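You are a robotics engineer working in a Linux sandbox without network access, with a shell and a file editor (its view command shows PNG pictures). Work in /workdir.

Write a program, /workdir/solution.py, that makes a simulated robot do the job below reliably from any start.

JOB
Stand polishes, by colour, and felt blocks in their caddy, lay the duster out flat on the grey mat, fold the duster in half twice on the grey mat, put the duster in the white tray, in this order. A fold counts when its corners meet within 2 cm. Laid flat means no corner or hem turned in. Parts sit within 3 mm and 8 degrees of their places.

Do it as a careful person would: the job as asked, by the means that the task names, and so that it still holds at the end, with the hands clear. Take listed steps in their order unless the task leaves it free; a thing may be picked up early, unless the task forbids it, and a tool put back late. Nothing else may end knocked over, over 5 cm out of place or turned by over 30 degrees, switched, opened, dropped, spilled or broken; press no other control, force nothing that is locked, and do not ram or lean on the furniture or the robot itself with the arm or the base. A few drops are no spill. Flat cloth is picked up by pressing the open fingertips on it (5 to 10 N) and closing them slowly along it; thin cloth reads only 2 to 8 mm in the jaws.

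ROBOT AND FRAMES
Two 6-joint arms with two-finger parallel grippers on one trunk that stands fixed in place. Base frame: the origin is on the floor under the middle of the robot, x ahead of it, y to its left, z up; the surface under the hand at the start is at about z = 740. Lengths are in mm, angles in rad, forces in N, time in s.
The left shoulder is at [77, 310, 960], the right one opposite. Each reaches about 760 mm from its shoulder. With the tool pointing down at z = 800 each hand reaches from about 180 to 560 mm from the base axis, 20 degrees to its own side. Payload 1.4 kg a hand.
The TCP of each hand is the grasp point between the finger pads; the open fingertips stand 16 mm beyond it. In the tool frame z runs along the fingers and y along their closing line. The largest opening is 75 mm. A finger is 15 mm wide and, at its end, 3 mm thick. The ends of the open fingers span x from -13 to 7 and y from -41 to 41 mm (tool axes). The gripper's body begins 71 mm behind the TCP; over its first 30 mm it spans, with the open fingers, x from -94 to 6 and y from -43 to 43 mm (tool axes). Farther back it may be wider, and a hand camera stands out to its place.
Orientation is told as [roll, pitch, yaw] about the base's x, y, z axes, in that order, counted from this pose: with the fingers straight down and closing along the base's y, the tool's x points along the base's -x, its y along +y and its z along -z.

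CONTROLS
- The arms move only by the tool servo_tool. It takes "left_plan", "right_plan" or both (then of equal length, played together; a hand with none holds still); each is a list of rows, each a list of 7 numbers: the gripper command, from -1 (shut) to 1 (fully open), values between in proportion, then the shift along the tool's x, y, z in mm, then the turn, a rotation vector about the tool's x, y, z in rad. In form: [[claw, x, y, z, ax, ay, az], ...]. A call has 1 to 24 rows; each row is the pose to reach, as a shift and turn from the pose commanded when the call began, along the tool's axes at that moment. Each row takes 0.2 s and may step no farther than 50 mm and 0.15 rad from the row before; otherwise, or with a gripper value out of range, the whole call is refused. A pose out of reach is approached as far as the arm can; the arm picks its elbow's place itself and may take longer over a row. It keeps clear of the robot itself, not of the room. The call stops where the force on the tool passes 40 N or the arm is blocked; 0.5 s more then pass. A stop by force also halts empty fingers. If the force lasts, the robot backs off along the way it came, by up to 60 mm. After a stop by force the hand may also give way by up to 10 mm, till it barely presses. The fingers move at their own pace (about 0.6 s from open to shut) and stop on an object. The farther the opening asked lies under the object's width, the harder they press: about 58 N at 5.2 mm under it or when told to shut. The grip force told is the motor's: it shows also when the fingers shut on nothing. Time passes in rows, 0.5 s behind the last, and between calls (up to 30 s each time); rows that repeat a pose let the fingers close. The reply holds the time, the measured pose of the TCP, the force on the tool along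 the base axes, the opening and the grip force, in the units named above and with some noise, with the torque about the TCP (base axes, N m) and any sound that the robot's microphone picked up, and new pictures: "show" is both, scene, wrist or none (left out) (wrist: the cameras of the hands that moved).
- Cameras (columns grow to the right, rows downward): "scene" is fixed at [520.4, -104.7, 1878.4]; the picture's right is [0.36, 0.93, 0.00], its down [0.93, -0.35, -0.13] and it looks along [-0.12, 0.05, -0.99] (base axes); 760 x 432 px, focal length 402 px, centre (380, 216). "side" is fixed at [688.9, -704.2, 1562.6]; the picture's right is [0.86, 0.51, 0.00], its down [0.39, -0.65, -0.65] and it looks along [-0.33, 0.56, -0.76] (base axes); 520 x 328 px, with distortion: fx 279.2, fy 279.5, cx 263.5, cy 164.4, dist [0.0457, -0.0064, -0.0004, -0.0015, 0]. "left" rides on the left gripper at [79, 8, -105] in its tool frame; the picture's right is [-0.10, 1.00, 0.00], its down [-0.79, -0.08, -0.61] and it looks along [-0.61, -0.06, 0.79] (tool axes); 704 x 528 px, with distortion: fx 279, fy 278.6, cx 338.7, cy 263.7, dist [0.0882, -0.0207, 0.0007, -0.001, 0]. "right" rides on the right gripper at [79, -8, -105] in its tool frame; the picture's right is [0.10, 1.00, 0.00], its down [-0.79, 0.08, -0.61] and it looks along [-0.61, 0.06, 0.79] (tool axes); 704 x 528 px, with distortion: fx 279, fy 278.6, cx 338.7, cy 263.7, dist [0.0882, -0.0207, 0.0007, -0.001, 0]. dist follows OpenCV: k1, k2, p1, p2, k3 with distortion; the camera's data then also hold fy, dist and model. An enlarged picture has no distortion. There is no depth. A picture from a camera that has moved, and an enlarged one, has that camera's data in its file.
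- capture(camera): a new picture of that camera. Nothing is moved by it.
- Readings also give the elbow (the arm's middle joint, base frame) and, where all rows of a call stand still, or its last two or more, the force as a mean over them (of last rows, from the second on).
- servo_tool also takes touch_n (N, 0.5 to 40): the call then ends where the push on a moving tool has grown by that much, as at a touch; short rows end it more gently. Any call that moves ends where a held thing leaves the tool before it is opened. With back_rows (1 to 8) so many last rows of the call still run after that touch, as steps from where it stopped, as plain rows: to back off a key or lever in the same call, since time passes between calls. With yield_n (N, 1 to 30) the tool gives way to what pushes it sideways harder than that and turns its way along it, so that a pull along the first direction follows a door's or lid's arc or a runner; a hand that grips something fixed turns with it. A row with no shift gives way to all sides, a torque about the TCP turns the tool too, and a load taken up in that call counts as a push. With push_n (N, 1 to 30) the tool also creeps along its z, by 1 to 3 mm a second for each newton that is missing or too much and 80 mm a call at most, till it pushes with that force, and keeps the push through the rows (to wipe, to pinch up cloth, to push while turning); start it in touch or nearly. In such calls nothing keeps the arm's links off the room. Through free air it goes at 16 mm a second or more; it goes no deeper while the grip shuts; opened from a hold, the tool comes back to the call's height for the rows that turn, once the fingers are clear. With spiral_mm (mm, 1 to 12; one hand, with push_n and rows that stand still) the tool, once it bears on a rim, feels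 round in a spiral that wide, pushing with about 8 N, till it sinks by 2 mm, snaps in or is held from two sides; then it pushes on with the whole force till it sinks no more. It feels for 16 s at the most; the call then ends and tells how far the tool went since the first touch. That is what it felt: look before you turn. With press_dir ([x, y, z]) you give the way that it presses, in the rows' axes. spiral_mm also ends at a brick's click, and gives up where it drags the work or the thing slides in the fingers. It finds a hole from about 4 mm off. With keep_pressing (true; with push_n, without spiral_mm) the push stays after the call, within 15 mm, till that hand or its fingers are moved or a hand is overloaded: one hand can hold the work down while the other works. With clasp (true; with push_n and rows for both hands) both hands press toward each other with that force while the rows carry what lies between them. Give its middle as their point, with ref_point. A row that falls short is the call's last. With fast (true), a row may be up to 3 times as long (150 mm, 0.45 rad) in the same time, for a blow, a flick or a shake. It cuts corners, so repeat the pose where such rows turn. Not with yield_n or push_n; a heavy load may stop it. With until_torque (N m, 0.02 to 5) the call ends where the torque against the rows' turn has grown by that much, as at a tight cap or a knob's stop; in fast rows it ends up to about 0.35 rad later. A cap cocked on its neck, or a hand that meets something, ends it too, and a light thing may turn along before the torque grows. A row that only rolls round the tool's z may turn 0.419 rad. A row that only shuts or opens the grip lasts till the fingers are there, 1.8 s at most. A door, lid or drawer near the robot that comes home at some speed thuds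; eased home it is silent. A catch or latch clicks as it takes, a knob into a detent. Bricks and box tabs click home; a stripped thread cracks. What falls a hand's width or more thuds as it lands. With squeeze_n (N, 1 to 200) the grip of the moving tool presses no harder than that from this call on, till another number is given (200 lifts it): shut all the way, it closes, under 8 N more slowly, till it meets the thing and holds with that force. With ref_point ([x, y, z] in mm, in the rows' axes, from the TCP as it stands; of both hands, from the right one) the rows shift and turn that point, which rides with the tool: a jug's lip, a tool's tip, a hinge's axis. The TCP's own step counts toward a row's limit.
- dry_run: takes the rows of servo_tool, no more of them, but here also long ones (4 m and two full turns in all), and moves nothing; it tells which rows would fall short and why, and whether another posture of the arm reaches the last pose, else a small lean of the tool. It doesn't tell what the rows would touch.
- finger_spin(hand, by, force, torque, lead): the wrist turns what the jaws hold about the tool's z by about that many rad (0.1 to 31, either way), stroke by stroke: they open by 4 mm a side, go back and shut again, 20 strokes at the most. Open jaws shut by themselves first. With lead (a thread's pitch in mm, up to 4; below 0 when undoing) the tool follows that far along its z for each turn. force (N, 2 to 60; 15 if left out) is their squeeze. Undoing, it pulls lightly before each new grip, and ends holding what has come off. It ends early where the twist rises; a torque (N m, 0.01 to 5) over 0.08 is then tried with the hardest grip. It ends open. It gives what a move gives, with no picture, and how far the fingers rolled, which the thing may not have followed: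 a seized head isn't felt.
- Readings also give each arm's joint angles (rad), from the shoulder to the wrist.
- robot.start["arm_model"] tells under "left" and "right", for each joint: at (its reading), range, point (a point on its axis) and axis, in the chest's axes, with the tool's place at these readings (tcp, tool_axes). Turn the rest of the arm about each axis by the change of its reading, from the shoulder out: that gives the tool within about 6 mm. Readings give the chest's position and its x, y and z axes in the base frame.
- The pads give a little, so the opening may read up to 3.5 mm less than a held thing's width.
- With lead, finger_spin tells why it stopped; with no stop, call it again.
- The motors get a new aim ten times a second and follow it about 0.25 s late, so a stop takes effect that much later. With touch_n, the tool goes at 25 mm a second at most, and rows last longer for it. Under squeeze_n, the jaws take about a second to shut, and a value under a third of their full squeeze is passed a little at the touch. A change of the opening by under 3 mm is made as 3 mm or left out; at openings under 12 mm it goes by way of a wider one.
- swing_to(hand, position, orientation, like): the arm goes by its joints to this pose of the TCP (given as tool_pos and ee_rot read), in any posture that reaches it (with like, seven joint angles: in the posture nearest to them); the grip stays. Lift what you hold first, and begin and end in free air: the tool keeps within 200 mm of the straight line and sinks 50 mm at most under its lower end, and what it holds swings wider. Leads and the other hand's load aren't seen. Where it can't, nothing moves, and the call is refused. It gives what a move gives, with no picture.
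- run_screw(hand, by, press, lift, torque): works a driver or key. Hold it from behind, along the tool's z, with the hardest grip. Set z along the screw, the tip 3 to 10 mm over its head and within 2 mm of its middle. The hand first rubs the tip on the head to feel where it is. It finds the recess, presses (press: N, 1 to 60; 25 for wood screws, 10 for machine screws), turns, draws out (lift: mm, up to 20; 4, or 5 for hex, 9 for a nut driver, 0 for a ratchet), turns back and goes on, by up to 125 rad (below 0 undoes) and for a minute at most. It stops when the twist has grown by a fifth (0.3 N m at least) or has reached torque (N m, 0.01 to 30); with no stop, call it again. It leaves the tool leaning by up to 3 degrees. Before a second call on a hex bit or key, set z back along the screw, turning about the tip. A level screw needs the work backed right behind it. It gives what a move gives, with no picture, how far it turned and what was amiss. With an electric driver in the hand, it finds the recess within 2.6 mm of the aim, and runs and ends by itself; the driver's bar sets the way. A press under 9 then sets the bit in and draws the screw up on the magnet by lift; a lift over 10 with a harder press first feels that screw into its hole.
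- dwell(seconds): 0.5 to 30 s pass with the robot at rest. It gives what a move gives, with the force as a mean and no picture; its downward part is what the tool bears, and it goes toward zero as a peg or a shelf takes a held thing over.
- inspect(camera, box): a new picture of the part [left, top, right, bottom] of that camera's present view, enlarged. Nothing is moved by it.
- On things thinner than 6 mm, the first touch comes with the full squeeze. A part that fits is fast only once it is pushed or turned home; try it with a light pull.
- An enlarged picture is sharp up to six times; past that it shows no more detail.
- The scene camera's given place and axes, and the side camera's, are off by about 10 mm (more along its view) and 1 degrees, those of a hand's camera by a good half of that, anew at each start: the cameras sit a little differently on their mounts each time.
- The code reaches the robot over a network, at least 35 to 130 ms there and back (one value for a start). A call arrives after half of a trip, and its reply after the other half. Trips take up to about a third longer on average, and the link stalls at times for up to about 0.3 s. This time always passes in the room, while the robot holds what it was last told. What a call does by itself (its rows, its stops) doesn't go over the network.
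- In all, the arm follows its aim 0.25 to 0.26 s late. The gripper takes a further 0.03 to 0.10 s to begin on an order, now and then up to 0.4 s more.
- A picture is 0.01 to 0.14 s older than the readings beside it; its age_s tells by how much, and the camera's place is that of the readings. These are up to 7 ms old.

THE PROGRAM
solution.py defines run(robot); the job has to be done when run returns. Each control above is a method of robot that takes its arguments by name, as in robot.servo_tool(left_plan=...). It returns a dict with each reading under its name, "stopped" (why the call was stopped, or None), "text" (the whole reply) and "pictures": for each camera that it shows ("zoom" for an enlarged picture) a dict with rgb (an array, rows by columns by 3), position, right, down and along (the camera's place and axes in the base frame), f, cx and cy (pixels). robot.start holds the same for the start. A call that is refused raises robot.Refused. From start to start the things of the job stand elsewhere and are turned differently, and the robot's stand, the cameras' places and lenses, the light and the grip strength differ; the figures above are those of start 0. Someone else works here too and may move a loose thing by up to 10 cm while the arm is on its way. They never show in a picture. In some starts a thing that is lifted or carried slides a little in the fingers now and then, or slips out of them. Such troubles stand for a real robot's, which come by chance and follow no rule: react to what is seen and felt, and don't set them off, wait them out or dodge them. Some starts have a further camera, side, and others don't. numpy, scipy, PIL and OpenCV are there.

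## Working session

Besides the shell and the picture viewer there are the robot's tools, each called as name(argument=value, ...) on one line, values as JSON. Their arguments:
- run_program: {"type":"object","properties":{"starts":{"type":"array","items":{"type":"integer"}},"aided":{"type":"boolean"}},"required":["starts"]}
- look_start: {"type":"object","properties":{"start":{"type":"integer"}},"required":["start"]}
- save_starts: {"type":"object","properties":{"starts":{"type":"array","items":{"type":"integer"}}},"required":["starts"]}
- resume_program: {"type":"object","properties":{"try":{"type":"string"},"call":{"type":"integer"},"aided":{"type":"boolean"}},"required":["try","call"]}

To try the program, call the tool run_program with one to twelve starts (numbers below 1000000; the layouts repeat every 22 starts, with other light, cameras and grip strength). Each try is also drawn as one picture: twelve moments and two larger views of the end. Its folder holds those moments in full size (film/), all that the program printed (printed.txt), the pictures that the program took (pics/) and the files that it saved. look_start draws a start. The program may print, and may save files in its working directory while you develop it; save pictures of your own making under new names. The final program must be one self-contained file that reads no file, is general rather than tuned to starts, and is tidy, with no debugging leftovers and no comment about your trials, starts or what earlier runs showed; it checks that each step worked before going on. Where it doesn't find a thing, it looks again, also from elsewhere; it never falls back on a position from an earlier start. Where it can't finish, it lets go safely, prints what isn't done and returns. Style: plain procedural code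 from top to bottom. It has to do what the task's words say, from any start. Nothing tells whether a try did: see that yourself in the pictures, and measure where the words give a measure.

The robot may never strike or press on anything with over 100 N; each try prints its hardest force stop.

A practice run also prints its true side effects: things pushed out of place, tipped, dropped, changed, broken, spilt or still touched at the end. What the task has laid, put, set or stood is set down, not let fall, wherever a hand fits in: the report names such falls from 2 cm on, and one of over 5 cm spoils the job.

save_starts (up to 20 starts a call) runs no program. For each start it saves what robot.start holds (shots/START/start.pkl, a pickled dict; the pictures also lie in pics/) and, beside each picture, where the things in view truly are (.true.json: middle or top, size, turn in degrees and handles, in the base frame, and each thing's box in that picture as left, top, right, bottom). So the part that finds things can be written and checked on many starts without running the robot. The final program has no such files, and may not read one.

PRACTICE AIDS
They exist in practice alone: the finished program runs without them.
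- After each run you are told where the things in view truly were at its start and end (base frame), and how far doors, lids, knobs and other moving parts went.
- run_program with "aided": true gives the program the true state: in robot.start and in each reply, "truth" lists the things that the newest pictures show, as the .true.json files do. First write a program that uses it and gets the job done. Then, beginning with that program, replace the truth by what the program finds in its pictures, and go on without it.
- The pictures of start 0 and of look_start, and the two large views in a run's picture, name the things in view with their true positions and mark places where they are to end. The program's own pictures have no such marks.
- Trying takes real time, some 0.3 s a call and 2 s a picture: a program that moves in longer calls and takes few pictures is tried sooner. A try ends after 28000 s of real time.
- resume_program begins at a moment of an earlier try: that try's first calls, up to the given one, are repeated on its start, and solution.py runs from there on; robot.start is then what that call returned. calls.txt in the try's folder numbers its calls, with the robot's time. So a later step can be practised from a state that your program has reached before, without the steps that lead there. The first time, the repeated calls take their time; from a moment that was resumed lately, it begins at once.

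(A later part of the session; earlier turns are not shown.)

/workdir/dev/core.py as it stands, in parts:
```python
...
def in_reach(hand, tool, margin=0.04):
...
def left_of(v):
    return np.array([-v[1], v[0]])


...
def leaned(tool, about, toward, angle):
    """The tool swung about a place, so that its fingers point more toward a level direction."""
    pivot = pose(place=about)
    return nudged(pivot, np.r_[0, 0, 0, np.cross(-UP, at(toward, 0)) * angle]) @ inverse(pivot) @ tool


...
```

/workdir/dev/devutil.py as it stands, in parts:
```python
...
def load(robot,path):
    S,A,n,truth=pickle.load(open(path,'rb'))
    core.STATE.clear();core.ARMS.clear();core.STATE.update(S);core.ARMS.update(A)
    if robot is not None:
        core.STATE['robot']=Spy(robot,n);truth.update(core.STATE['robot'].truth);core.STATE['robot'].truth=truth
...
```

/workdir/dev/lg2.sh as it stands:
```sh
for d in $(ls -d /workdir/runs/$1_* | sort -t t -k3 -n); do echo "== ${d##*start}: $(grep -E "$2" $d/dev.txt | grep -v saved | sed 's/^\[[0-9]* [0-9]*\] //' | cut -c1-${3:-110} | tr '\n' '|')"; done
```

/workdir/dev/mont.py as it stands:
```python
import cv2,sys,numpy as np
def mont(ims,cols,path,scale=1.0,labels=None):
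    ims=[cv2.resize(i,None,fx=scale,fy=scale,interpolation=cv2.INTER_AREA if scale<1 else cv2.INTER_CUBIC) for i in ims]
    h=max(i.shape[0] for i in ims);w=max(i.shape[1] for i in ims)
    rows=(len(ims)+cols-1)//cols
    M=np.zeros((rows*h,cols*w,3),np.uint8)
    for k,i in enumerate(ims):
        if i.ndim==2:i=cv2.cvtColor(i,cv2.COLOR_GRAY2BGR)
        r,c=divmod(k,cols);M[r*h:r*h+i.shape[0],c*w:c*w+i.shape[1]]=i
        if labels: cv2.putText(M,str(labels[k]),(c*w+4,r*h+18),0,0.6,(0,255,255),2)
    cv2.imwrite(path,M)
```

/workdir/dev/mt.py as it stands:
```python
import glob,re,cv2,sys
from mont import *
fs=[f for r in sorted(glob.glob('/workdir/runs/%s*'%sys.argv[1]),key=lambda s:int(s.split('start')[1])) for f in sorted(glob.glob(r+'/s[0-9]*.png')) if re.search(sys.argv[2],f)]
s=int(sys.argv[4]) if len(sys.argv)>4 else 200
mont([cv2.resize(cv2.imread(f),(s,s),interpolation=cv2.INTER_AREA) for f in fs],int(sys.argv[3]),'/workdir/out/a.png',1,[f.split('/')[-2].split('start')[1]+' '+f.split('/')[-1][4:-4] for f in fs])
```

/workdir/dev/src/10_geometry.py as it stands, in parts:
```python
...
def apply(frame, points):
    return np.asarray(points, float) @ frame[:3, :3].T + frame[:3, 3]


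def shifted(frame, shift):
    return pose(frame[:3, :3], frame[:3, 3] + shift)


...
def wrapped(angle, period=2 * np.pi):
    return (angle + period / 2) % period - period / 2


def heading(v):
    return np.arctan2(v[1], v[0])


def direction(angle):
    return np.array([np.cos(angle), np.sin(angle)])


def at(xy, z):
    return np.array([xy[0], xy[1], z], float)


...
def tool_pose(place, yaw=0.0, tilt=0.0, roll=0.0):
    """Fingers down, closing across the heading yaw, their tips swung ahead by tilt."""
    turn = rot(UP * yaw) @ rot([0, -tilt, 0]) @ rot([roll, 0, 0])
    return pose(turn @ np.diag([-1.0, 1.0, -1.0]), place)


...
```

View /workdir/out/a.png

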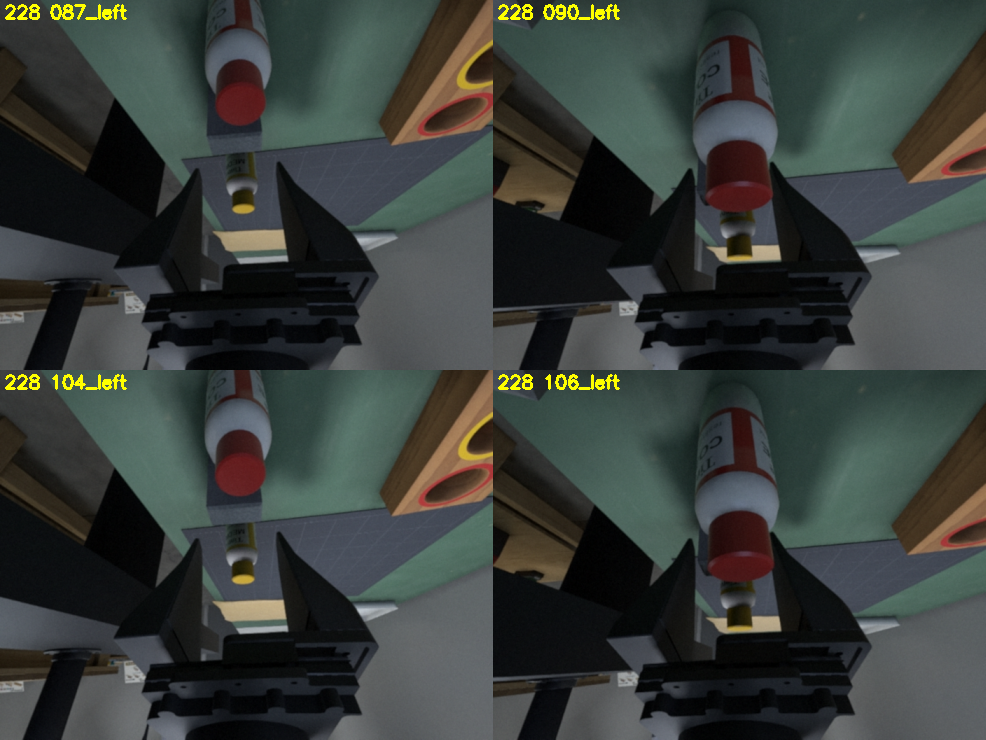

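```bash
cd /workdir/runs/125_start231; sed -n 351,368p calls.txt | cut -c1-200; ls pics | tail -30 | tr '\n' ' '; ls; cd /workdir/dev; cat src/50_calibration.py | sed -n 60,153p; cat src/33_clearance.py
```

```text
351 611.1 s inspect
352 616.2 s servo_tool
353 621.7 s servo_tool
354 622.5 s servo_tool
355 624.1 s servo_tool
356 624.1 s capture
357 625.7 s servo_tool
358 626.5 s servo_tool
359 627.2 s servo_tool
360 629.1 s servo_tool
361 632.4 s servo_tool
362 634.0 s servo_tool
363 634.0 s capture
364 634.2 s capture
365 636.0 s servo_tool
366 639.0 s servo_tool
367 640.6 s servo_tool
368 643.3 s servo_tool
662_left.json 662_left.png 663_scene.json 663_scene.png 670_scene.json 670_scene.png 671_zoom.json 671_zoom.png 684_scene.json 684_scene.png 685_zoom.json 685_zoom.png 697_scene.json 697_scene.png 698_zoom.json 698_zoom.png 710_scene.json 710_scene.png 711_zoom.json 711_zoom.png 724_scene.json 724_scene.png 725_zoom.json 725_zoom.png 729_scene.json 729_scene.png 735_left.json 735_left.png 736_scene.json 736_scene.png cal.pkl
calls.txt
dev.txt
film
film.png
laid.pkl
pics
printed.txt
rec.pkl
s01_laid.png
s02_laid.png
s03_laid.png
s04_laid.png
s05_laid.png
s06_laid.png
s07_laid.png
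s08_laid.png
solution.py
stocked.pkl
    for _ in range(3):
        picture = STATE["robot"].capture(camera="scene")["pictures"]["scene"]
        STATE["scene"] = dict(picture, pose=camera_pose(picture))
        score, STATE["mat"] = search_mat(STATE["scene"], (280, -350), (680, 450), np.radians(np.arange(-44, 45, 2)))
        middle = STATE["mat"][:2, 3]
        view = scene_view(middle - 205, middle + 205)
        if score > 0.3 and fit_to_mat(view, 14, [10, 10, 15, 0.02, 0.02, 0.02]) is not None:
            STATE["scene"]["pose"] = view["pose"]
            return
        travel({hand: tool_pose([150, SIDE[hand] * 480, 1000], SIDE[hand] * 0.9) for hand in HANDS})
    raise Unfinished("the grey mat was not found")


def finger_tips(views):
    """Pixels of the two open fingers' ends, from the mean of views with differing backgrounds."""
    light = np.log(np.mean([view["rgb"].mean(-1) for view in views], axis=0) + 4)
    tips = []
    for side in (1, -1):
        guess = project(views[0], TIP_MARK * [1, side, 1], ARMS[views[0]["hand"]]["told_mount"])
        left, top = np.round(guess).astype(int) - 30
        patch = cv2.resize(light[top:top + 60, left:left + 60], None, fx=4, fy=4, interpolation=cv2.INTER_CUBIC)
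        dark = patch < (np.percentile(patch, 3) + np.median(patch[:60])) / 2
        labels = cv2.connectedComponents(dark.astype(np.uint8))[1]
        bottom = labels[-1][labels[-1] > 0]
        if not len(bottom):
            return None
        rows, columns = np.nonzero(labels == np.bincount(bottom).argmax())
        end = rows < rows.min() + 10
        tips.append([left + (columns[end].mean() + 0.5) / 4 - 0.5, top + rows.min() / 4 - 0.5])
    return np.array(tips)


def fit_mount(hand, views):
    """Find where the hand's camera really sits relative to the fingers."""
    arm, tips = ARMS[hand], finger_tips(views)
    if tips is not None:
        marks = [TIP_MARK, TIP_MARK * [1, -1, 1]]
        prior = np.array([4, 4, 4, 0.006, 0.006, 0.006])
        fit = least_squares(lambda s: np.r_[
            (project(views[0], marks, nudged(arm["told_mount"], s)) - tips).ravel() / 0.5, s / prior], np.zeros(6))
        if fit.cost < 15:
            arm["mount"] = nudged(arm["told_mount"], fit.x)


def fit_arm(hand):
    """Fit the arm's errors to all sightings of its camera's true pose."""
    arm = ARMS[hand]

    def residuals(scaled):
        misses = [s["weight"] @ gap(s["pose"], true_pose(hand, s["joints"], scaled * ERROR_SCALE, s["torques"])
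                                    @ arm["mount"]) for s in arm["sightings"]]
        return np.r_[np.concatenate([m / (1 + m @ m / 40) ** 0.25 for m in misses]), scaled]

    arm["errors"] = least_squares(residuals, arm["errors"] / ERROR_SCALE, max_nfev=12).x * ERROR_SCALE


def add_sighting(view, hessian):
    """Keep a view's fitted pose as evidence of its arm's errors."""
    spread = np.linalg.inv(hessian) + np.diag(np.array([0.7, 0.7, 0.7, 0.003, 0.003, 0.003]) ** 2)
    ARMS[view["hand"]]["sightings"].append({
        "pose": view["pose"], "joints": view["joints"], "torques": weight_torques(view["hand"], view["joints"]),
        "weight": np.linalg.cholesky(np.linalg.inv(spread)).T})


def calibrate_arm(hand):
    """Look at the mat from a spread of postures and fit the arm's errors."""
    arm, side, middle = ARMS[hand], SIDE[hand], STATE["mat"][:2, 3]
    views = []
    for ahead, aside, height, turn, tilt in [
            (-80, 60, 945, 0.5, 0.0), (-120, 100, 900, 1.0, 0.0), (-110, -60, 860, 0.9, -0.1),
            (-10, -70, 860, -0.5, 0.3), (90, 0, 880, 0.0, 0.5), (70, 70, 870, 1.0, 0.3),
            (0, 40, 830, -0.9, 0.1), (-90, 40, 840, -0.2, 0.2), (-40, 80, 930, 0.4, 0.3)]:
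        place = at(middle + [ahead, side * aside], height)
        yaw = heading(place - arm["points"][0]) + side * turn
        travel({hand: raised(hand, tool_pose(place, yaw, tilt), height)})
        STATE["reply"] = STATE["robot"].dwell(seconds=0.5)
        view = hand_view(hand)
        views.append(view)
        if len(arm["sightings"]) < 2:
            yaws = yaw_of(STATE["mat"]) + np.radians(np.arange(-8, 9, 2))
            view["pose"] = STATE["mat"] @ inverse(search_mat(view, middle - 90, middle + 90, yaws)[1]) @ view["pose"]
            hessian = fit_to_mat(view, 24, [30, 30, 20, 0.08, 0.08, 0.08])
        else:
            hessian = fit_to_mat(view, 14, [8, 8, 8, 0.03, 0.03, 0.03])
        if hessian is not None:
            add_sighting(view, hessian)
            fit_arm(hand)
    if len(arm["sightings"]) < 4:
        raise Unfinished(f"the {hand} hand's camera could not make out the mat")
    fit_mount(hand, views)
    fit_arm(hand)
    park(hand)


# ---------------------------------------------------------------- clearance

def block(place, yaw, half, top, radius=0.0, bottom=BENCH_Z):
    """An upright obstacle: a rectangle, grown by a radius."""
    return np.array([place[0], place[1], yaw, half[0], half[1], radius, bottom, top], float)


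def hand_spheres(hand, opening):
    """The hand as balls (x, y, z, radius) in its tool frame."""
    finger = [(x, r - 0.5, z, r) for z, r, xs in ((13, 3, (-6, 0, 5)), (3, 4.5, (-13, -5, 3)), (-8, 6, (-21, -10, 1)),
                                                 (-22, 9, (-34, -18, -2)), (-42, 13, (-58, -32, -5)),
                                                 (-58, 15, (-83, -45, -6))) for x in xs]
    balls = [(x, side * (opening / 2 + y), z, r) for x, y, z, r in finger for side in (1, -1)]
    balls += [(x, y, -80, 17) for x in (-80, -45, -10) for y in (-30, 0, 30)]
    balls += [(-45, 0, -115, 34), (-45, 0, -175, 42), (5, 0, -122, 14), (40, 0, -122, 14),
              (86, 8 * SIDE[hand], -118, 24)]
    return np.array(balls, float)


def room(balls, tool, obstacles):
    """The least gap between balls that ride on a tool and some obstacles."""
    centres = apply(tool, balls[:, :3])
    x, y, yaw, half_x, half_y, radius, bottom, top = np.array(obstacles).T[:, :, None]
    local = (centres[:, 0] - x + 1j * (centres[:, 1] - y)) * np.exp(-1j * yaw)
    aside = box_distance(np.abs(local.real) - half_x, np.abs(local.imag) - half_y) - radius
    above = np.maximum(bottom - centres[:, 2], centres[:, 2] - top)
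    return (box_distance(aside, above) - balls[:, 3]).min()


def box_distance(a, b):
    """Signed distance from a box, given how far a point lies beyond two of its faces."""
    return np.hypot(np.maximum(a, 0), np.maximum(b, 0)) + np.minimum(np.maximum(a, b), 0)


def bench_block():
    return block((0, 0), 0, (2000, 2000), BENCH_Z, bottom=0)


def fixtures():
    """The robot's own trunk and shoulders, and the walls beyond the bench's left and far edges."""
    middle = STATE["mat"][:2, 3]
    return [block((0, 0), 0, (175, 420), 895), block((0, 0), 0, (125, 370), 1050),
            block(middle + [0, 750], 0, (900, 100), 2000), block(middle + [460, 0], 0, (100, 900), 2000)]


def workable(hand, tools, opening):
    """Whether a hand reaches all these poses and stays clear of what stands about."""
    obstacles = fixtures() + STATE.get("standing", [])
    return all(room(hand_spheres(hand, opening), tool, obstacles) > 10 and in_reach(hand, tool) for tool in tools)


def arm_spheres(hand, tool, opening):
    """A hand and its forearm as balls (x, y, z, radius) in the room."""
    balls, points = hand_spheres(hand, opening), chain(hand, joints_for(hand, tool)[0])[1]
    forearm = [[*points[3] + (points[2] - points[3]) * share, 48] for share in np.linspace(0, 1, 8)]
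    return np.vstack([np.c_[apply(tool, balls[:, :3]), balls[:, 3]], forearm])


def gap_between_arms(tools, opening):
    a, b = (arm_spheres(hand, tools[hand], opening) for hand in HANDS)
    return (np.linalg.norm(a[:, None, :3] - b[None, :, :3], axis=2) - a[:, None, 3] - b[None, :, 3]).min()


def bearing_to(hand, place):
    return heading(np.asarray(place)[:2] - ARMS[hand]["points"][0, :2])
```

View /workdir/runs/125_start231/film.png

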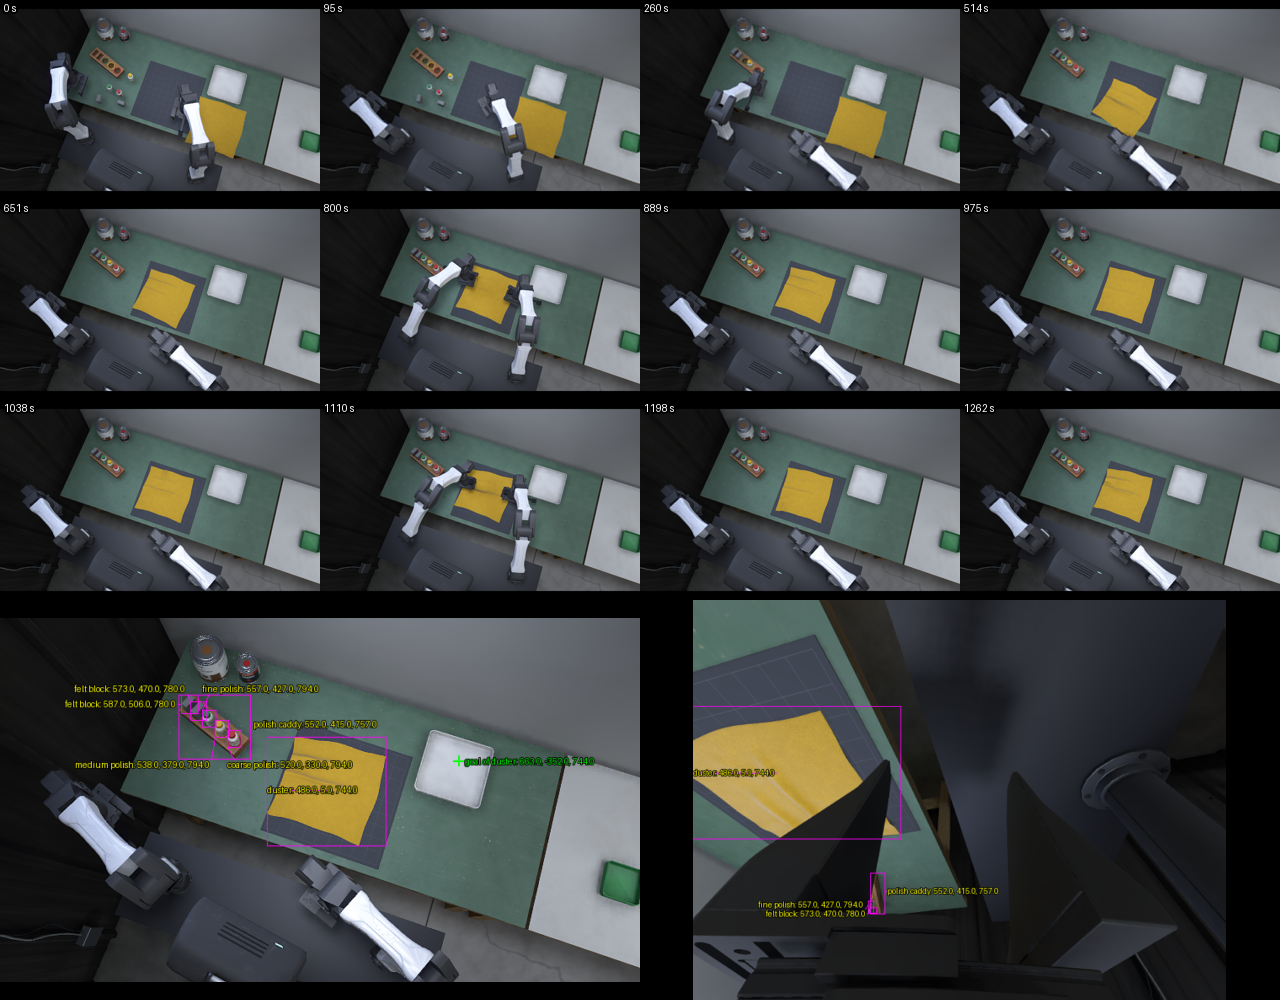

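```bash
cd /workdir/dev; sh lg2.sh 125 '\] (TB0|F2|RIM|SL|IN|TR) ' 100 | tr '|' '\n' | grep -v '^$' | cut -c1-110; cat e15.py | head -50
```

```text
== 220: TB0 [[-4, -4], [-3, -2]]
F2 -3,-11 7,12 0,14 =25
RIM -3,-13 6,13 0,15 =28
SL  1.9 0.9 0.0 0.0 CL -3,-13 4,13 -17,19 =35 2.8
IN 0,-14 2,13 -18,17 =36
TR 0,-14 1,13 -19,14 =34 box [[-55, -78], [94, 83]] tray [0, 0]
== 221: TB0 [[-1, -4], [-4, -1]]
TB0 [[-2, -4], [-3, -2]]
TB0 [[-1, -5], [-1, 0]]
F2 -9,-12 5,-16 -1,-17 =17
== 222: TB0 [[-3, -4], [-2, -1]]
F2 -11,-14 5,2 -9,-13 =23
RIM -10,-18 5,3 -4,-14 =25
SL  2.0 1.0 0.0 0.0 0.0 CL -8,-19 4,4 -9,-14 =25 7.8
IN -7,-18 -4,8 -20,-10 =26
TR -6,-18 -3,7 -18,-10 =25 box [[-74, -82], [96, 83]] tray [0, 0]
== 223: TB0 [[-5, -4], [-5, -1]]
F2 -8,-14 4,0 -10,-15 =21
RIM -8,-17 3,1 -8,-14 =21
SL  1.9 0.8 0.0 0.0 0.0 CL -7,-17 4,-1 -14,-13 =22 3.8
IN -8,-18 0,1 -24,-20 =32
TR -6,-18 0,1 -22,-21 =31 box [[-70, -74], [97, 88]] tray [2, -5]
== 224: TB0 [[-5, -3], [-5, 0]]
F2 -2,-11 3,3 -2,2 =15
RIM -2,-12 4,6 -1,6 =19
SL  1.5 0.5 0.0 -0.0 -0.1 0.0 CL 0,-12 4,7 -8,4 =20 3.1
IN 4,-12 1,10 -11,7 =24
TR 3,-12 0,10 -12,8 =25 box [[-89, -72], [76, 100]] tray [0, 0]
== 225: TB0 [[-3, -8], [-3, -2]]
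F2 -4,-12 3,-8 0,-8 =13
RIM 0,-13 5,-7 3,-8 =13
SL  1.8 0.8 0.1 0.0 -0.1 CL 1,-14 5,-7 -1,-8 =14 8.7
IN -4,-15 1,0 -15,0 =18
TR -4,-15 1,0 -14,-2 =17 box [[-81, -77], [80, 81]] tray [0, 0]
== 226: TB0 [[-4, -5], [-6, -1]]
F2 -3,-14 6,1 1,-4 =17
RIM -1,-14 5,2 2,-3 =17
SL  1.8 0.8 0.0 0.0 -0.0 CL 0,-15 5,3 -7,-3 =18 2.9
IN 0,-16 1,8 -13,-5 =24
TR 0,-15 0,8 -14,-5 =23 box [[-83, -74], [83, 91]] tray [0, 0]
== 227: TB0 [[-7, -6], [-6, -1]]
F2 1,-12 19,-4 8,-5 =20
RIM 2,-12 19,-2 8,-4 =20
SL  2.2 1.1 0.1 0.0 CL 3,-12 18,1 -5,1 =23 2.9
IN 2,-13 9,1 -3,9 =23
TR 3,-12 9,1 -3,9 =23 box [[-52, -64], [101, 101]] tray [1, -3]
== 228: 
== 229: TB0 [[-2, -8], [-2, 0]]
F2 -3,-15 6,-1 -1,-7 =17
RIM -2,-15 6,0 2,-5 =17
SL  1.7 0.7 0.0 0.0 0.0 CL -2,-16 6,1 -4,-6 =19 3.8
IN -3,-18 5,3 -15,-12 =25
TR -3,-18 4,4 -15,-12 =25 box [[-85, -75], [93, 91]] tray [0, 0]
== 230: TB0 [[-4, -2], [-6, 0]]
TB0 [[-3, -4], [-1, 2]]
F2 -5,-5 4,3 -8,-5 =14
RIM -5,-6 3,3 -8,-3 =12
SL  2.1 1.1 0.1 0.1 0.1 CL -4,-8 2,4 -23,-3 =25 4.0
IN -1,-9 -1,8 -27,-1 =28
TR -1,-9 -3,8 -24,-6 =25 box [[-80, -77], [90, 102]] tray [2, -7]
== 231: 
from e14 import *
def rel3(A,e=None):
    e=(tb() if e is None else e)[IX][:,:2];return ' '.join('%d,%d'%tuple(x) for x in I((e-e[0])[1:]@A))+' =%.0f'%spread()
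def strip():
    d=see_duster();c0=corners()[IX][:,:2];ax=unit(d['sides'][0][-1]-d['sides'][0][0]);A=np.array([ax,left_of(ax)]).T;REC['A']=A
    return d,ax,A,I(np.array([c0[1]-c0[0],c0[3]-c0[2]])@A)
def holds(d,ax,ci=6,oi=11,ol=-1.5,o_r=1,tr=.3):
    S={h:(middle_of(s)[0]+dep*-SIDE[h]*left_of(ax)+al*ax,-SIDE[h]*left_of(ax),t) for h,s,dep,al,t in (('left',d['sides'][2],ci,ol,.7),('right',d['sides'][0],oi,o_r,tr))}
    return S,{h:nearest_workable(h,at(s,CLOTH_Z+(h=='left')),heading(i),t,46) for h,(s,i,t) in S.items()}
def lays(d,S,ax,A,variants):
    move(spots2(S,ax,np.zeros(2),[(0,53,0),(20,108,.1)]),12)
    for n,(name,endx,marks,v) in enumerate(variants):
        shift=np.array([STATE['mat'][0,3]+endx-d['middle'][0],max(0,STATE['mat'][1,3]-65-d['middle'][1])])
        for k in (1,.9,.8):
            P=down_path(S,ax,shift,[(marks[0][0]*k,168,.2),*[(a*k,z,0) for a,z in marks]],**v)
            if whole(P): break
        else: log('unreach',name);continue
        move({h:p[:2] for h,p in P.items()},16);move({h:p[2:] for h,p in P.items()},16)
        log('D',name,rel3(A),'lean',[round(float(where(h)[:2,2]@ax),1) for h in HANDS])
        if n<len(variants)-1: move(spots2(S,ax,shift,[(40,70,.2),(110,140,.2)]),16)
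    W=width('left'),width('right');let_go(*HANDS);d=see_duster();log('F2',rel3(A,corners()),'W',W);keep('fold2',d)
LOW=lambda z,run=50:[(310,150),(180,120),(run+65,90),(run+25,55),(run,z+4),(0,z),(0,11)]
def st3(name,A,pics=''):
    e=tb()[IX];t=tips();v=e-t['right'];u=e-t['left']
    log(name,'R',I(np.linalg.norm(v,axis=1)),'L',I(np.linalg.norm(u,axis=1)),' '.join('%d,%d,%d'%tuple(x) for x in I(np.c_[v[:,:2]@A,v[:,2]])),'gap',I(np.linalg.norm(t['left']-t['right'])),'W',width('left'),width('right'))
    for h in HANDS:
        if h[0] in pics:
            im=hand_view(h)['rgb'][:400,90:590,::-1];SN[0]+=1;cv2.imwrite('s%02d_w%s%s.png'%(SN[0],h[0],name),im)
def step_of(outline,ax):
    A=np.c_[ax,left_of(ax)];l=outline@A
    low=outline[(l@[.25,-1]).argmax()];near=np.linalg.norm(outline-low,axis=1)<65
    front=outline[near][(l[near]@[1,-.45]).argmax()]
    return low,(front-low)@A
def pinpull(ax,A,pulls,inset=(10,4),F=6):
    d=see_duster();low,st=step_of(d['outline'],ax);e=corners()[IX][:,:2];log('step',I(st),'low err',I((low-e[1])@A),rel3(A,corners()))
    R=where('right');spot=low-ax*inset[0]+left_of(ax)*inset[1]
    for yaw in heading(ax)-np.array([1.57,1.3,1.0,.7]):
        pin=nearest_workable('left',at(spot,CLOTH_Z),yaw,.6)
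        if pin is not None: break
    log('pin yaw %.1f'%yaw,'gap',I(gap_between_arms({'left':pin,'right':R},0)))
    set_jaws({'left':30},4);L=where('left');move({'left':[shifted(L,UP*40)]},15);set_jaws({'left':0});log('rel',rel3(A))
    move({'left':[shifted(L,UP*45+at(ax*70,0)),shifted(pin,UP*45)]},25);press_down({'left':pin},{'left':F})
    log('pinned',rel3(A),I((apply(where('left'),[7,0,16])[:2]-corners()[IX][1,:2])@A));C=ARMS['right']['command'];r0=where('right')[:2,3]
    for p in pulls:
        follow({'right':[shifted(C,at(-ax*p,0))]},6);log('pull',p,I((where('right')[:2,3]-r0)@A),rel3(A))
    move({'left':[shifted(pin,UP*30)]},10);log('unpinned',rel3(A))
    let_go(*HANDS);d=see_duster();log('END',rel3(A,corners()));keep('fold2',d)
def hang_lay(marks=SH2,endx=-130,**k):
    d,ax,A,t=strip();log('TB0',t);S,G=holds(d,ax,**k);hover(G,46);take_ridge(G,46,{'left':9,'right':7})
    shift=np.array([STATE['mat'][0,3]+endx-d['middle'][0],max(0,STATE['mat'][1,3]-65-d['middle'][1])])
```

```bash
cd /workdir/dev; nproc; ls /workdir/shots | tr '\n' ' '; grep -n "def load" -A14 *.py | head -40; grep -n "def true_tray" -A8 *.py; grep -n "def tb" -A10 *.py | head -30; grep -h "call" /workdir/runs/125_start227/dev.txt /workdir/runs/125_start220/dev.txt /workdir/runs/125_start221/dev.txt | cut -c1-260; grep saved /workdir/runs/125_start2{21,27,26,29}/dev.txt | grep -E "turned|staged|fold2"
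```

```text
2
0 1 10 11 12 13 14 15 16 17 18 19 2 20 21 22 23 24 25 26 27 28 29 3 30 31 32 33 34 35 36 37 38 39 4 5 6 7 8 9 an.py:4:def loadview(f):
an.py-5-    j=json.load(open(f[:-4]+'.json'));v=dict(j,rgb=np.array(Image.open(f).convert('RGB')));v['pose']=STATE['scene']['pose'];return v
an.py-6-if __name__=='__main__':
an.py-7-  for s in (1,3,9,16,7):
an.py-8-    load(None,'../runs/041_start%d/laid.pkl'%s);m=STATE['mat'][:2,3]
an.py-9-    for f in sorted(glob.glob('../runs/041_start%d/pics/*zoom.png'%s))[::-1]:
an.py-10-        v=loadview(f)
an.py-11-        if 'f' not in v: print(v.keys());break
an.py-12-        o=cloth_outline(v,m-200,m+200)
an.py-13-        if o is not None and area_of(o)>86000: break
an.py-14-    d=describe_cloth(o);print(s,cloth_text(d))
an.py-15-    for k in range(4):
an.py-16-        sd=d['sides'][k];u=unit(sd[-1]-sd[0]);a=(sd-sd[0])@u;n=(sd-sd[0])@[u[1],-u[0]]
an.py-17-        print('   ',k,np.round([np.median(n[np.abs(a-t*a[-1])<5]) for t in np.linspace(.1,.9,9)]))
--
devutil.py:28:def load(robot,path):
devutil.py-29-    S,A,n,truth=pickle.load(open(path,'rb'))
devutil.py-30-    core.STATE.clear();core.ARMS.clear();core.STATE.update(S);core.ARMS.update(A)
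devutil.py-31-    if robot is not None:
devutil.py-32-        core.STATE['robot']=Spy(robot,n);truth.update(core.STATE['robot'].truth);core.STATE['robot'].truth=truth
devutil.py-33-def to_w(p):
devutil.py-34-    """true base frame -> the program's mat frame"""
devutil.py-35-    m=core.STATE['robot'].truth['grey mat']
devutil.py-36-    return core.apply(core.STATE['mat'],np.array(p,float)-m['top'])
devutil.py-37-def tool_text(h):
devutil.py-38-    r=core.STATE['reply'];T=core.where(h)
devutil.py-39-    return '%s tip %s w %.1f F %s lag %s'%(h,core.apply(T,[0,0,16]),core.width(h),np.array(r[h+'_force']),core.gap(core.ARMS[h]['command'],core.read_pose(h))[:3])
devutil.py-40-SN=[0]
devutil.py-41-def snap(name,low=None,high=None,hand=None):
devutil.py-42-    m=core.STATE['mat'][:2,3]
e3.py:37:def true_tray():
e3.py-38-    t=STATE['robot'].truth['white tray'];return to_w(t['top'])[:2],wrapped(np.radians(t['yaw'])+yaw_of(STATE['mat']),np.pi/2)
e3.py-39-def transfer(op=64,s=42,force=8,high=50,back=25):
e3.py-40-    h='right';d=see_duster();c=d['corners'];ty,yaw=true_tray();u=unit(c[1]-c[3]);v=direction(yaw-np.pi/4)
e3.py-41-    st=c[1]-u*s;L=np.linalg.norm(c[1]-c[3]);G=best_tilt(h,at(st,746),heading(u),.45,op,.2,.76)
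e3.py-42-    en=ty+v*(L/2-s-back);rim=ty-v*141
e3.py-43-    hover({h:G},op);press_down({h:G},force);set_jaws({h:0},int(op/4.5));w=width(h);move({h:[shifted(G,UP*12)]},10)
e3.py-44-    log('TR W',w,width(h),'spread %.1f'%(tb() is None or spread()))
e3.py-45-    pts=[(st+u*15,765),((st+u*15+rim-v*45)/2,775),(rim-v*45,765+high*.8),(rim,765+high),((rim+en)/2,765+high),(en-v*15,785),(en,770)]
--
e7.py:34:def true_tray():
e7.py-35-    t=STATE['robot'].truth['white tray'];return to_w(t['top'])[:2],wrapped(np.radians(t['yaw'])+yaw_of(STATE['mat']),np.pi/2)
e7.py-36-def step1():
e7.py-37-    for n in range(3):
e7.py-38-        d=lay_out();keep('laid',d);way=fold_once(d,8+3*n)
e7.py-39-        if way: break
e7.py-40-    d=see_duster();e=corners()[:,:2];log('F1',way,I([e[0]-e[3],e[1]-e[2]]));keep('fold1',d)
e7.py-41-    turn_strip(d,way);d=see_duster();keep('turned',d)
e7.py-42-def step2():
e7.py:7:def tb(): STATE['robot'].capture(camera='scene');return corners()
e7.py-8-def spread(): e=corners()[:,:2];return max(np.linalg.norm(a-b) for a in e for b in e)
e7.py-9-def cal(robot):
e7.py-10-    begin(robot)
e7.py-11-    for h in HANDS: set_up_arm(h)
e7.py-12-    park(*HANDS);calibrate_scene_camera()
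e7.py-13-    for h in HANDS: calibrate_arm(h)
e7.py-14-    save('cal')
e7.py-15-def pic(name,d,r=None,c=None):
e7.py-16-    v=d['view'];c=(d['outline'].min(0)+d['outline'].max(0))/2 if c is None else c;r=r or np.ptp(d['outline'],axis=0).max()/2+20;s=r/130
e7.py-17-    im,ok=from_above(v,v['rgb'],plan_grid(c-r,c+r-.01,744,s));im=(im*ok[...,None])[...,::-1].copy()
--
exp.py:324:def tb():
exp.py-325-    STATE['robot'].capture(camera='scene');c=corners()[:,:2];return c
exp.py-326-def ptrial(seq,op,force,opl=50,ins=18,insl=20,rate=4.5,final=False,tilt=.62,endx=-110):
exp.py-327-    m=STATE['mat'][:2,3];d=see_duster();c=d['corners'];c0=corners()[:,:2]
exp.py-328-    tr=unit(c[1]-c[0]);across=np.array([-tr[1],tr[0]]);mids={'right':c[:2].mean(0),'left':.6*c[:2].mean(0)+.4*c[2:].mean(0)}
exp.py-329-    G={};P={};O={'left':opl,'right':op}
exp.py-330-    for h,side in (('right',d['sides'][0]),('left',d['sides'][2])):
exp.py-331-        inw=-SIDE[h]*across;st=side[np.abs((side-mids[h])@tr).argmin()]+inw*(ins if h=='right' else insl)
exp.py-332-        G[h]=best_tilt(h,at(st,744),heading(inw),tilt,O[h],.5,.76)
exp.py-333-        if final: P[h]=fold_path(h,st,st+m+[endx,0]-d['middle'],heading(inw),tilt,tr)
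exp.py-334-    set_jaws(O);travel({h:raised(h,shifted(G[h],at(SIDE[h]*across*40,0)),900) for h in HANDS});travel({h:raised(h,shifted(G[h],at(SIDE[h]*across*10,0)),830) for h in HANDS})
[420 752] call 420 servo_tool stopped:  ['right hand out of reach, approached as far as the arm can: row 6 (row 6: the arm is stretched; short by 10.0 mm and 0.0 rad)'] [] 
[422 754] call 422 servo_tool stopped:  ['right hand out of reach, approached as far as the arm can: row 4 (row 4: the arm is stretched; short by 4.0 mm and 0.0 rad)'] [] 
[423 756] call 423 servo_tool stopped:  ['right hand out of reach, approached as far as the arm can: row 3 (row 3: the arm is stretched; short by 8.0 mm and 0.0 rad)'] [] 
[431 769] call 431 servo_tool stopped:  ["left hand out of reach, approached as far as the arm can: row 18 (row 18: the arm would meet the robot's body; short by 4.0 mm and 0.0 rad)"] [] 
[432 769] call 432 servo_tool stopped:  ["left hand out of reach, approached as far as the arm can: row 1 (row 1: the arm would meet the robot's body; short by 7.0 mm and 0.0 rad)"] [] 
[448 808] call 448 servo_tool stopped:  ['right hand out of reach, approached as far as the arm can: row 4 (row 4: the arm is stretched; short by 10.0 mm and 0.0 rad)'] [] 
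[450 810] call 450 servo_tool stopped:  ['right hand out of reach, approached as far as the arm can: row 3 (row 3: the arm is stretched; short by 9.0 mm and 0.017 rad)'] [] 
[451 812] call 451 servo_tool stopped:  ['right hand out of reach, approached as far as the arm can: row 3 (row 3: the arm is stretched; short by 5.0 mm and 0.0 rad)'] [] 
[452 814] call 452 servo_tool stopped:  ['right hand out of reach, approached as far as the arm can: row 3 (row 3: the arm is stretched; short by 8.0 mm and 0.0 rad)'] [] 
[302 562] call 302 servo_tool stopped:  ["right hand out of reach, approached as far as the arm can: row 1 (row 1: the arm can't take that pose from this posture; short by 0.0 mm and 0.052 rad)"] [] 
[335 626] call 335 servo_tool stopped:  ["right hand out of reach, approached as far as the arm can: row 1 (row 1: the arm can't take that pose from this posture; short by 0.0 mm and 0.052 rad)"] [] 
/workdir/runs/125_start221/dev.txt:[289 537] saved turned
/workdir/runs/125_start221/dev.txt:[322 601] saved turned
/workdir/runs/125_start221/dev.txt:[355 666] saved turned
/workdir/runs/125_start221/dev.txt:[378 712] saved fold2
/workdir/runs/125_start227/dev.txt:[312 567] saved turned
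/workdir/runs/125_start227/dev.txt:[361 643] saved fold2
/workdir/runs/125_start227/dev.txt:[407 720] saved staged
/workdir/runs/125_start226/dev.txt:[342 609] saved turned
/workdir/runs/125_start226/dev.txt:[391 687] saved fold2
/workdir/runs/125_start226/dev.txt:[450 787] saved staged
/workdir/runs/125_start229/dev.txt:[353 627] saved turned
/workdir/runs/125_start229/dev.txt:[400 705] saved fold2
/workdir/runs/125_start229/dev.txt:[460 807] saved staged
```

```bash
cd /workdir/dev; python3 mt.py 125_ '(turned|staged|tray)' 9 150; cat src/70_duster_vision.py
```

```text
# ---------------------------------------------------------------- seeing the duster

CLOTH_Z = 743.0
DUSTER_SIZE = 300.0
SQUARE = np.array([[-1, -1], [1, -1], [1, 1], [-1, 1]]) * DUSTER_SIZE / 2


def yellowness(logs):
    """High on the duster; low on bench, mat, tray and robot."""
    return np.minimum(logs[..., 1] - logs[..., 2], 4 * (logs[..., 0] - logs[..., 1]) + 1.2)


def cloth_outline(view, low, high, step=1.0, z=CLOTH_Z):
    """The outline of the largest yellow patch in a rectangle, or None."""
    points = plan_grid(low, high, z, step)
    plan, seen = from_above(view, yellowness(log_colours(view)), points)
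    clear = plan[seen & (plan > 0.7)]
    if len(clear) * step ** 2 < 4000:
        return None
    mask = (seen & (plan > max(0.55, 0.5 * np.median(clear)))).astype(np.uint8)
    mask = cv2.morphologyEx(mask, cv2.MORPH_OPEN, np.ones((3, 3), np.uint8))
    contour = max(cv2.findContours(mask, cv2.RETR_EXTERNAL, cv2.CHAIN_APPROX_NONE)[0], key=cv2.contourArea)[:, 0]
    outline = points[contour[:, 1], contour[:, 0], :2]
    return outline if area_of(outline) > 0 else outline[::-1]


def area_of(outline):
    x, y = np.asarray(outline).T
    return (x @ np.roll(y, -1) - y @ np.roll(x, -1)) / 2


def corner_indices(outline):
    """Where along an outline the corners of the largest quadrilateral inside it lie."""
    hull = np.sort(cv2.convexHull(outline.astype(np.float32), returnPoints=False).ravel())
    points = outline[hull]
    best = (0, None)
    for i, j in itertools.combinations(range(len(hull)), 2):
        chord, offsets = points[j] - points[i], points - points[i]
        heights = chord[0] * offsets[:, 1] - chord[1] * offsets[:, 0]
        if np.ptp(heights) > best[0]:
            best = (np.ptp(heights), [i, j, heights.argmin(), heights.argmax()])
    return np.sort(hull[best[1]])


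def describe_cloth(outline):
    """Corners and sides of an outline, counter-clockwise from the near right corner."""
    marks = corner_indices(outline)
    marks = np.roll(marks, -outline[marks].sum(1).argmin())
    sides = [np.roll(outline, -a, axis=0)[:(b - a) % len(outline) + 1] for a, b in zip(marks, np.roll(marks, -1))]
    return {"outline": outline, "corners": outline[marks], "sides": sides, "area": area_of(outline),
            "middle": outline[marks].mean(0)}


def see_duster():
    """Find the duster on the bench with the scene camera and describe it from close up."""
    middle = STATE["mat"][:2, 3]
    for _ in range(2):
        outline = cloth_outline(scene_view(), middle + [-270, -760], middle + [380, 400], 3.0)
        if outline is not None:
            low, high = outline.min(0) - 20, outline.max(0) + 20
            view = scene_view(low, high)
            outline = cloth_outline(view, low, high)
        if outline is not None:
            return dict(describe_cloth(outline), view=view)
        park(*HANDS)
    raise Unfinished("the duster is not to be seen")


def has_moved(cloth):
    """Whether the duster now shows where it did not lie before."""
    points = plan_grid(cloth["outline"].min(0) - 120, cloth["outline"].max(0) + 120, CLOTH_Z, 4.0)
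    view = scene_view()
    plan, seen = from_above(view, yellowness(log_colours(view)), points)
    polygon = cloth["outline"][::3].astype(np.float32)
    return sum(-120 < cv2.pointPolygonTest(polygon, point.tolist(), True) < -7 for point in points[seen & (plan > 0.8)][:, :2]) > 60


def point_of(side, mark):
    """The point of a side that lies level with a mark, along the side."""
    return side[np.argsort(np.abs((side - mark) @ unit(side[-1] - side[0])))[:7]].mean(0)


def middle_of(side):
    """The middle of a side and the inward normal there."""
    return point_of(side, (side[0] + side[-1]) / 2), left_of(unit(side[-1] - side[0]))


def left_of(v):
    return np.array([-v[1], v[0]])


def bulges(side):
    """How far the points of a side stand out from the straight line between its corners."""
    return (side[0] - side) @ left_of(unit(side[-1] - side[0]))


def turn_of(corners):
    """The turn of the square that best fits four corners."""
    return np.angle((corners - corners.mean(0)) @ [1, 1j] @ (SQUARE @ [1, -1j]))


def bluntness(cloth):
    """How far each corner falls short of the point where its two edges would meet."""
    shortfalls = []
    for k in range(4):
        lines = []
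        for side in (cloth["sides"][k], cloth["sides"][k - 1][::-1]):
            reach = np.linalg.norm(side - side[0], axis=1)
            piece = side[(reach > 35) & (reach < 90)]
            if len(piece) < 5:
                return [DUSTER_SIZE] * 4
            lines.append((piece.mean(0), np.linalg.svd(piece - piece.mean(0), full_matrices=False)[2][0]))
        (a, along_a), (b, along_b) = lines
        meeting = a + along_a * np.linalg.lstsq(np.c_[along_a, -along_b], b - a, rcond=None)[0][0]
        shortfalls.append(np.linalg.norm(cloth["outline"] - meeting, axis=1).min())
    return shortfalls


def lies_flat(cloth, slack=1):
    """Whether the outline is that of the whole duster, with no corner or hem turned in."""
    corners = cloth["corners"]
    lengths = np.linalg.norm(corners - np.roll(corners, 1, axis=0), axis=1)
    diagonals = np.linalg.norm(corners[:2] - corners[2:], axis=1)
    return (lengths.min() > DUSTER_SIZE - 7 * slack and diagonals.min() > DUSTER_SIZE * 2 ** 0.5 - 10 * slack
            and cloth["area"] > (0.985 - 0.02 * slack) * DUSTER_SIZE ** 2 and max(bluntness(cloth)) < 8
            and max(np.abs(bulges(side)).max() for side in cloth["sides"]) < 12 + 2 * slack)
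```

View /workdir/out/a.png

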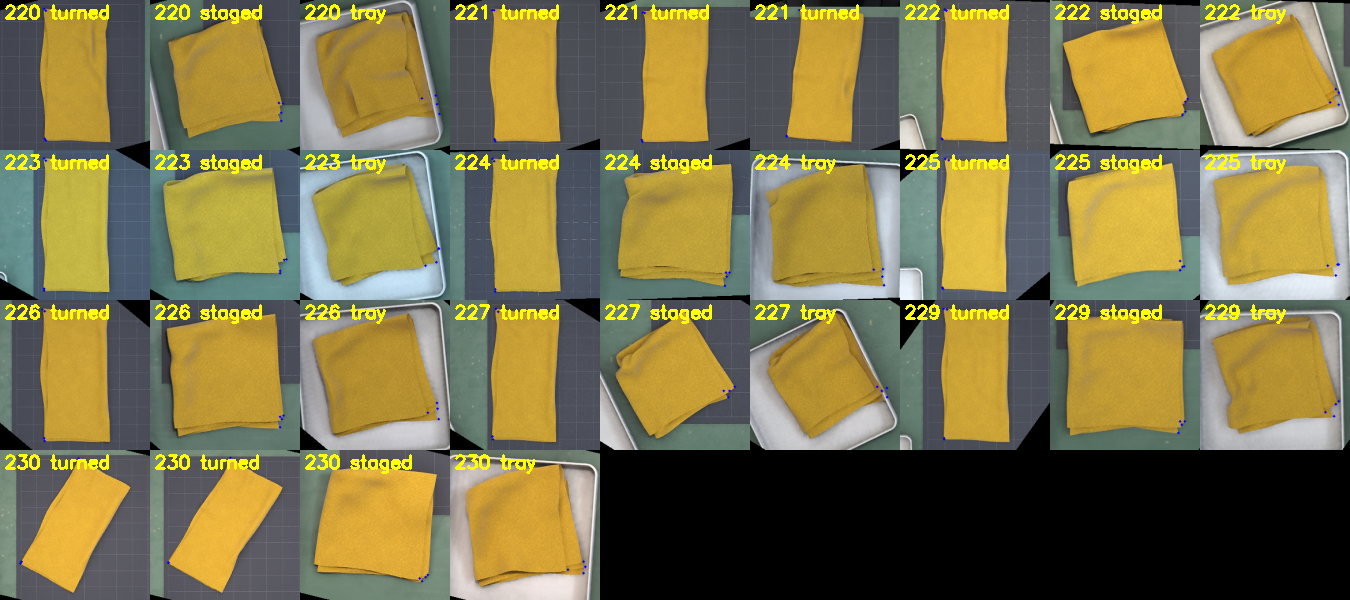

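```bash
cd /workdir/dev; ls /workdir/shots/0; cat > reach_tray.py <<'E'
from full import *
import json,glob
load(None,'../runs/125_start229/staged.pkl');ARMS['right']['errors'][:]=0;ARMS['left']['errors'][:]=0;STATE['standing']=[]
def cp(spot,inward,lean,tilt,opening=6,sw=0):
    tool=leaned(tool_pose([0,0,0],heading(inward)-np.pi/2+sw,tilt),np.zeros(3),inward,lean)
    return shifted(tool,spot-apply(tool,[7,opening/2,TIP_REACH]))
for s in range(22):
    f=glob.glob('/workdir/shots/%d/**/*scene.true.json'%s,recursive=True)[0];T=json.load(open(f));T=T if isinstance(T,list) else T.get('things',T)
    T={t['name']:t for t in T} if isinstance(T,list) else T
    t=T['white tray'];m=T['grey mat'];c=np.array(t['top'][:2]);yaw=wrapped(np.radians(t['yaw']),np.pi/2);way=direction(yaw+np.pi/2)
    out=[]
    for far,high,lean in ((183,4,.1),(190,88,-.5),(70,88,-.5),(-20,50,-.4),(-50,10,0),(-50,10,.3)):
        k=next((k for k in range(0,90,5) if in_reach('right',cp(at(c+way*far+left_of(way)*k,MAT_Z+high),way,lean,.68))),99)
        out.append(k)
    print(s,I(c),'%.0f'%np.degrees(yaw),'mat',I(m['top'][:2]),out)
E
python3 reach_tray.py; grep -n "def tool_pose" -A8 src/10_geometry.py
```

```text
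pics
start.pkl
0 [663, -394] 13 mat [475, -30] [0, 0, 0, 0, 0, 35]
1 [661, -379] 4 mat [475, -30] [0, 0, 0, 0, 0, 0]
2 [633, -188] 17 mat [425, 120] [0, 0, 0, 0, 0, 0]
3 [687, -272] 8 mat [475, 70] [0, 25, 0, 0, 0, 0]
4 [621, -333] -3 mat [425, 20] [0, 0, 0, 0, 0, 0]
5 [615, -155] 2 mat [425, 170] [0, 99, 0, 0, 0, 0]
6 [673, -306] 5 mat [475, 20] [0, 15, 0, 0, 0, 0]
7 [671, -224] 26 mat [475, 120] [0, 0, 0, 0, 0, 30]
8 [638, -335] -1 mat [425, 20] [0, 0, 0, 0, 0, 0]
9 [657, -248] 1 mat [425, 70] [0, 65, 0, 0, 0, 0]
10 [604, -192] -4 mat [425, 170] [0, 99, 0, 0, 0, 0]
11 [663, -352] 0 mat [475, -30] [0, 10, 0, 0, 0, 0]
12 [688, -273] 9 mat [475, 70] [0, 20, 0, 0, 0, 5]
13 [679, -205] 11 mat [475, 120] [0, 45, 0, 0, 0, 0]
14 [633, -304] -3 mat [425, 20] [0, 30, 0, 0, 0, 0]
15 [654, -319] -3 mat [425, 20] [0, 40, 0, 0, 0, 0]
16 [610, -291] 7 mat [425, 20] [0, 0, 0, 0, 0, 0]
17 [660, -178] 7 mat [475, 170] [0, 85, 5, 0, 0, 0]
18 [656, -315] 1 mat [475, 20] [0, 15, 0, 0, 0, 0]
19 [653, -279] -4 mat [475, 70] [0, 75, 0, 0, 0, 0]
20 [665, -265] 11 mat [475, 70] [0, 0, 0, 0, 0, 0]
21 [662, -274] 18 mat [475, 70] [0, 0, 0, 0, 0, 5]
67:def tool_pose(place, yaw=0.0, tilt=0.0, roll=0.0):
68-    """Fingers down, closing across the heading yaw, their tips swung ahead by tilt."""
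69-    turn = rot(UP * yaw) @ rot([0, -tilt, 0]) @ rot([roll, 0, 0])
70-    return pose(turn @ np.diag([-1.0, 1.0, -1.0]), place)
71-
72-
73-def yaw_of(tool):
74-    return heading(tool[:3, 1]) - np.pi / 2
75-
```

```bash
cd /workdir/dev; python3 - <<'E'
import glob,cv2,pickle
from mont import *
fs=sorted(glob.glob('/workdir/runs/125_start221/pics/*zoom.png'))[-11:]
mont([cv2.resize(cv2.imread(f),(200,200),interpolation=cv2.INTER_AREA) for f in fs],6,'/workdir/out/a.png',1,[f[-12:-4] for f in fs])
try: print(pickle.load(open('/workdir/runs/125_start221/rec.pkl','rb')).get('sl'))
except Exception as e: print(e)
E
cat /workdir/runs/125_start221/printed.txt
```

```text
None
Stopped: the folded duster could not be slid to the tray. Not done: put it in the tray.
```

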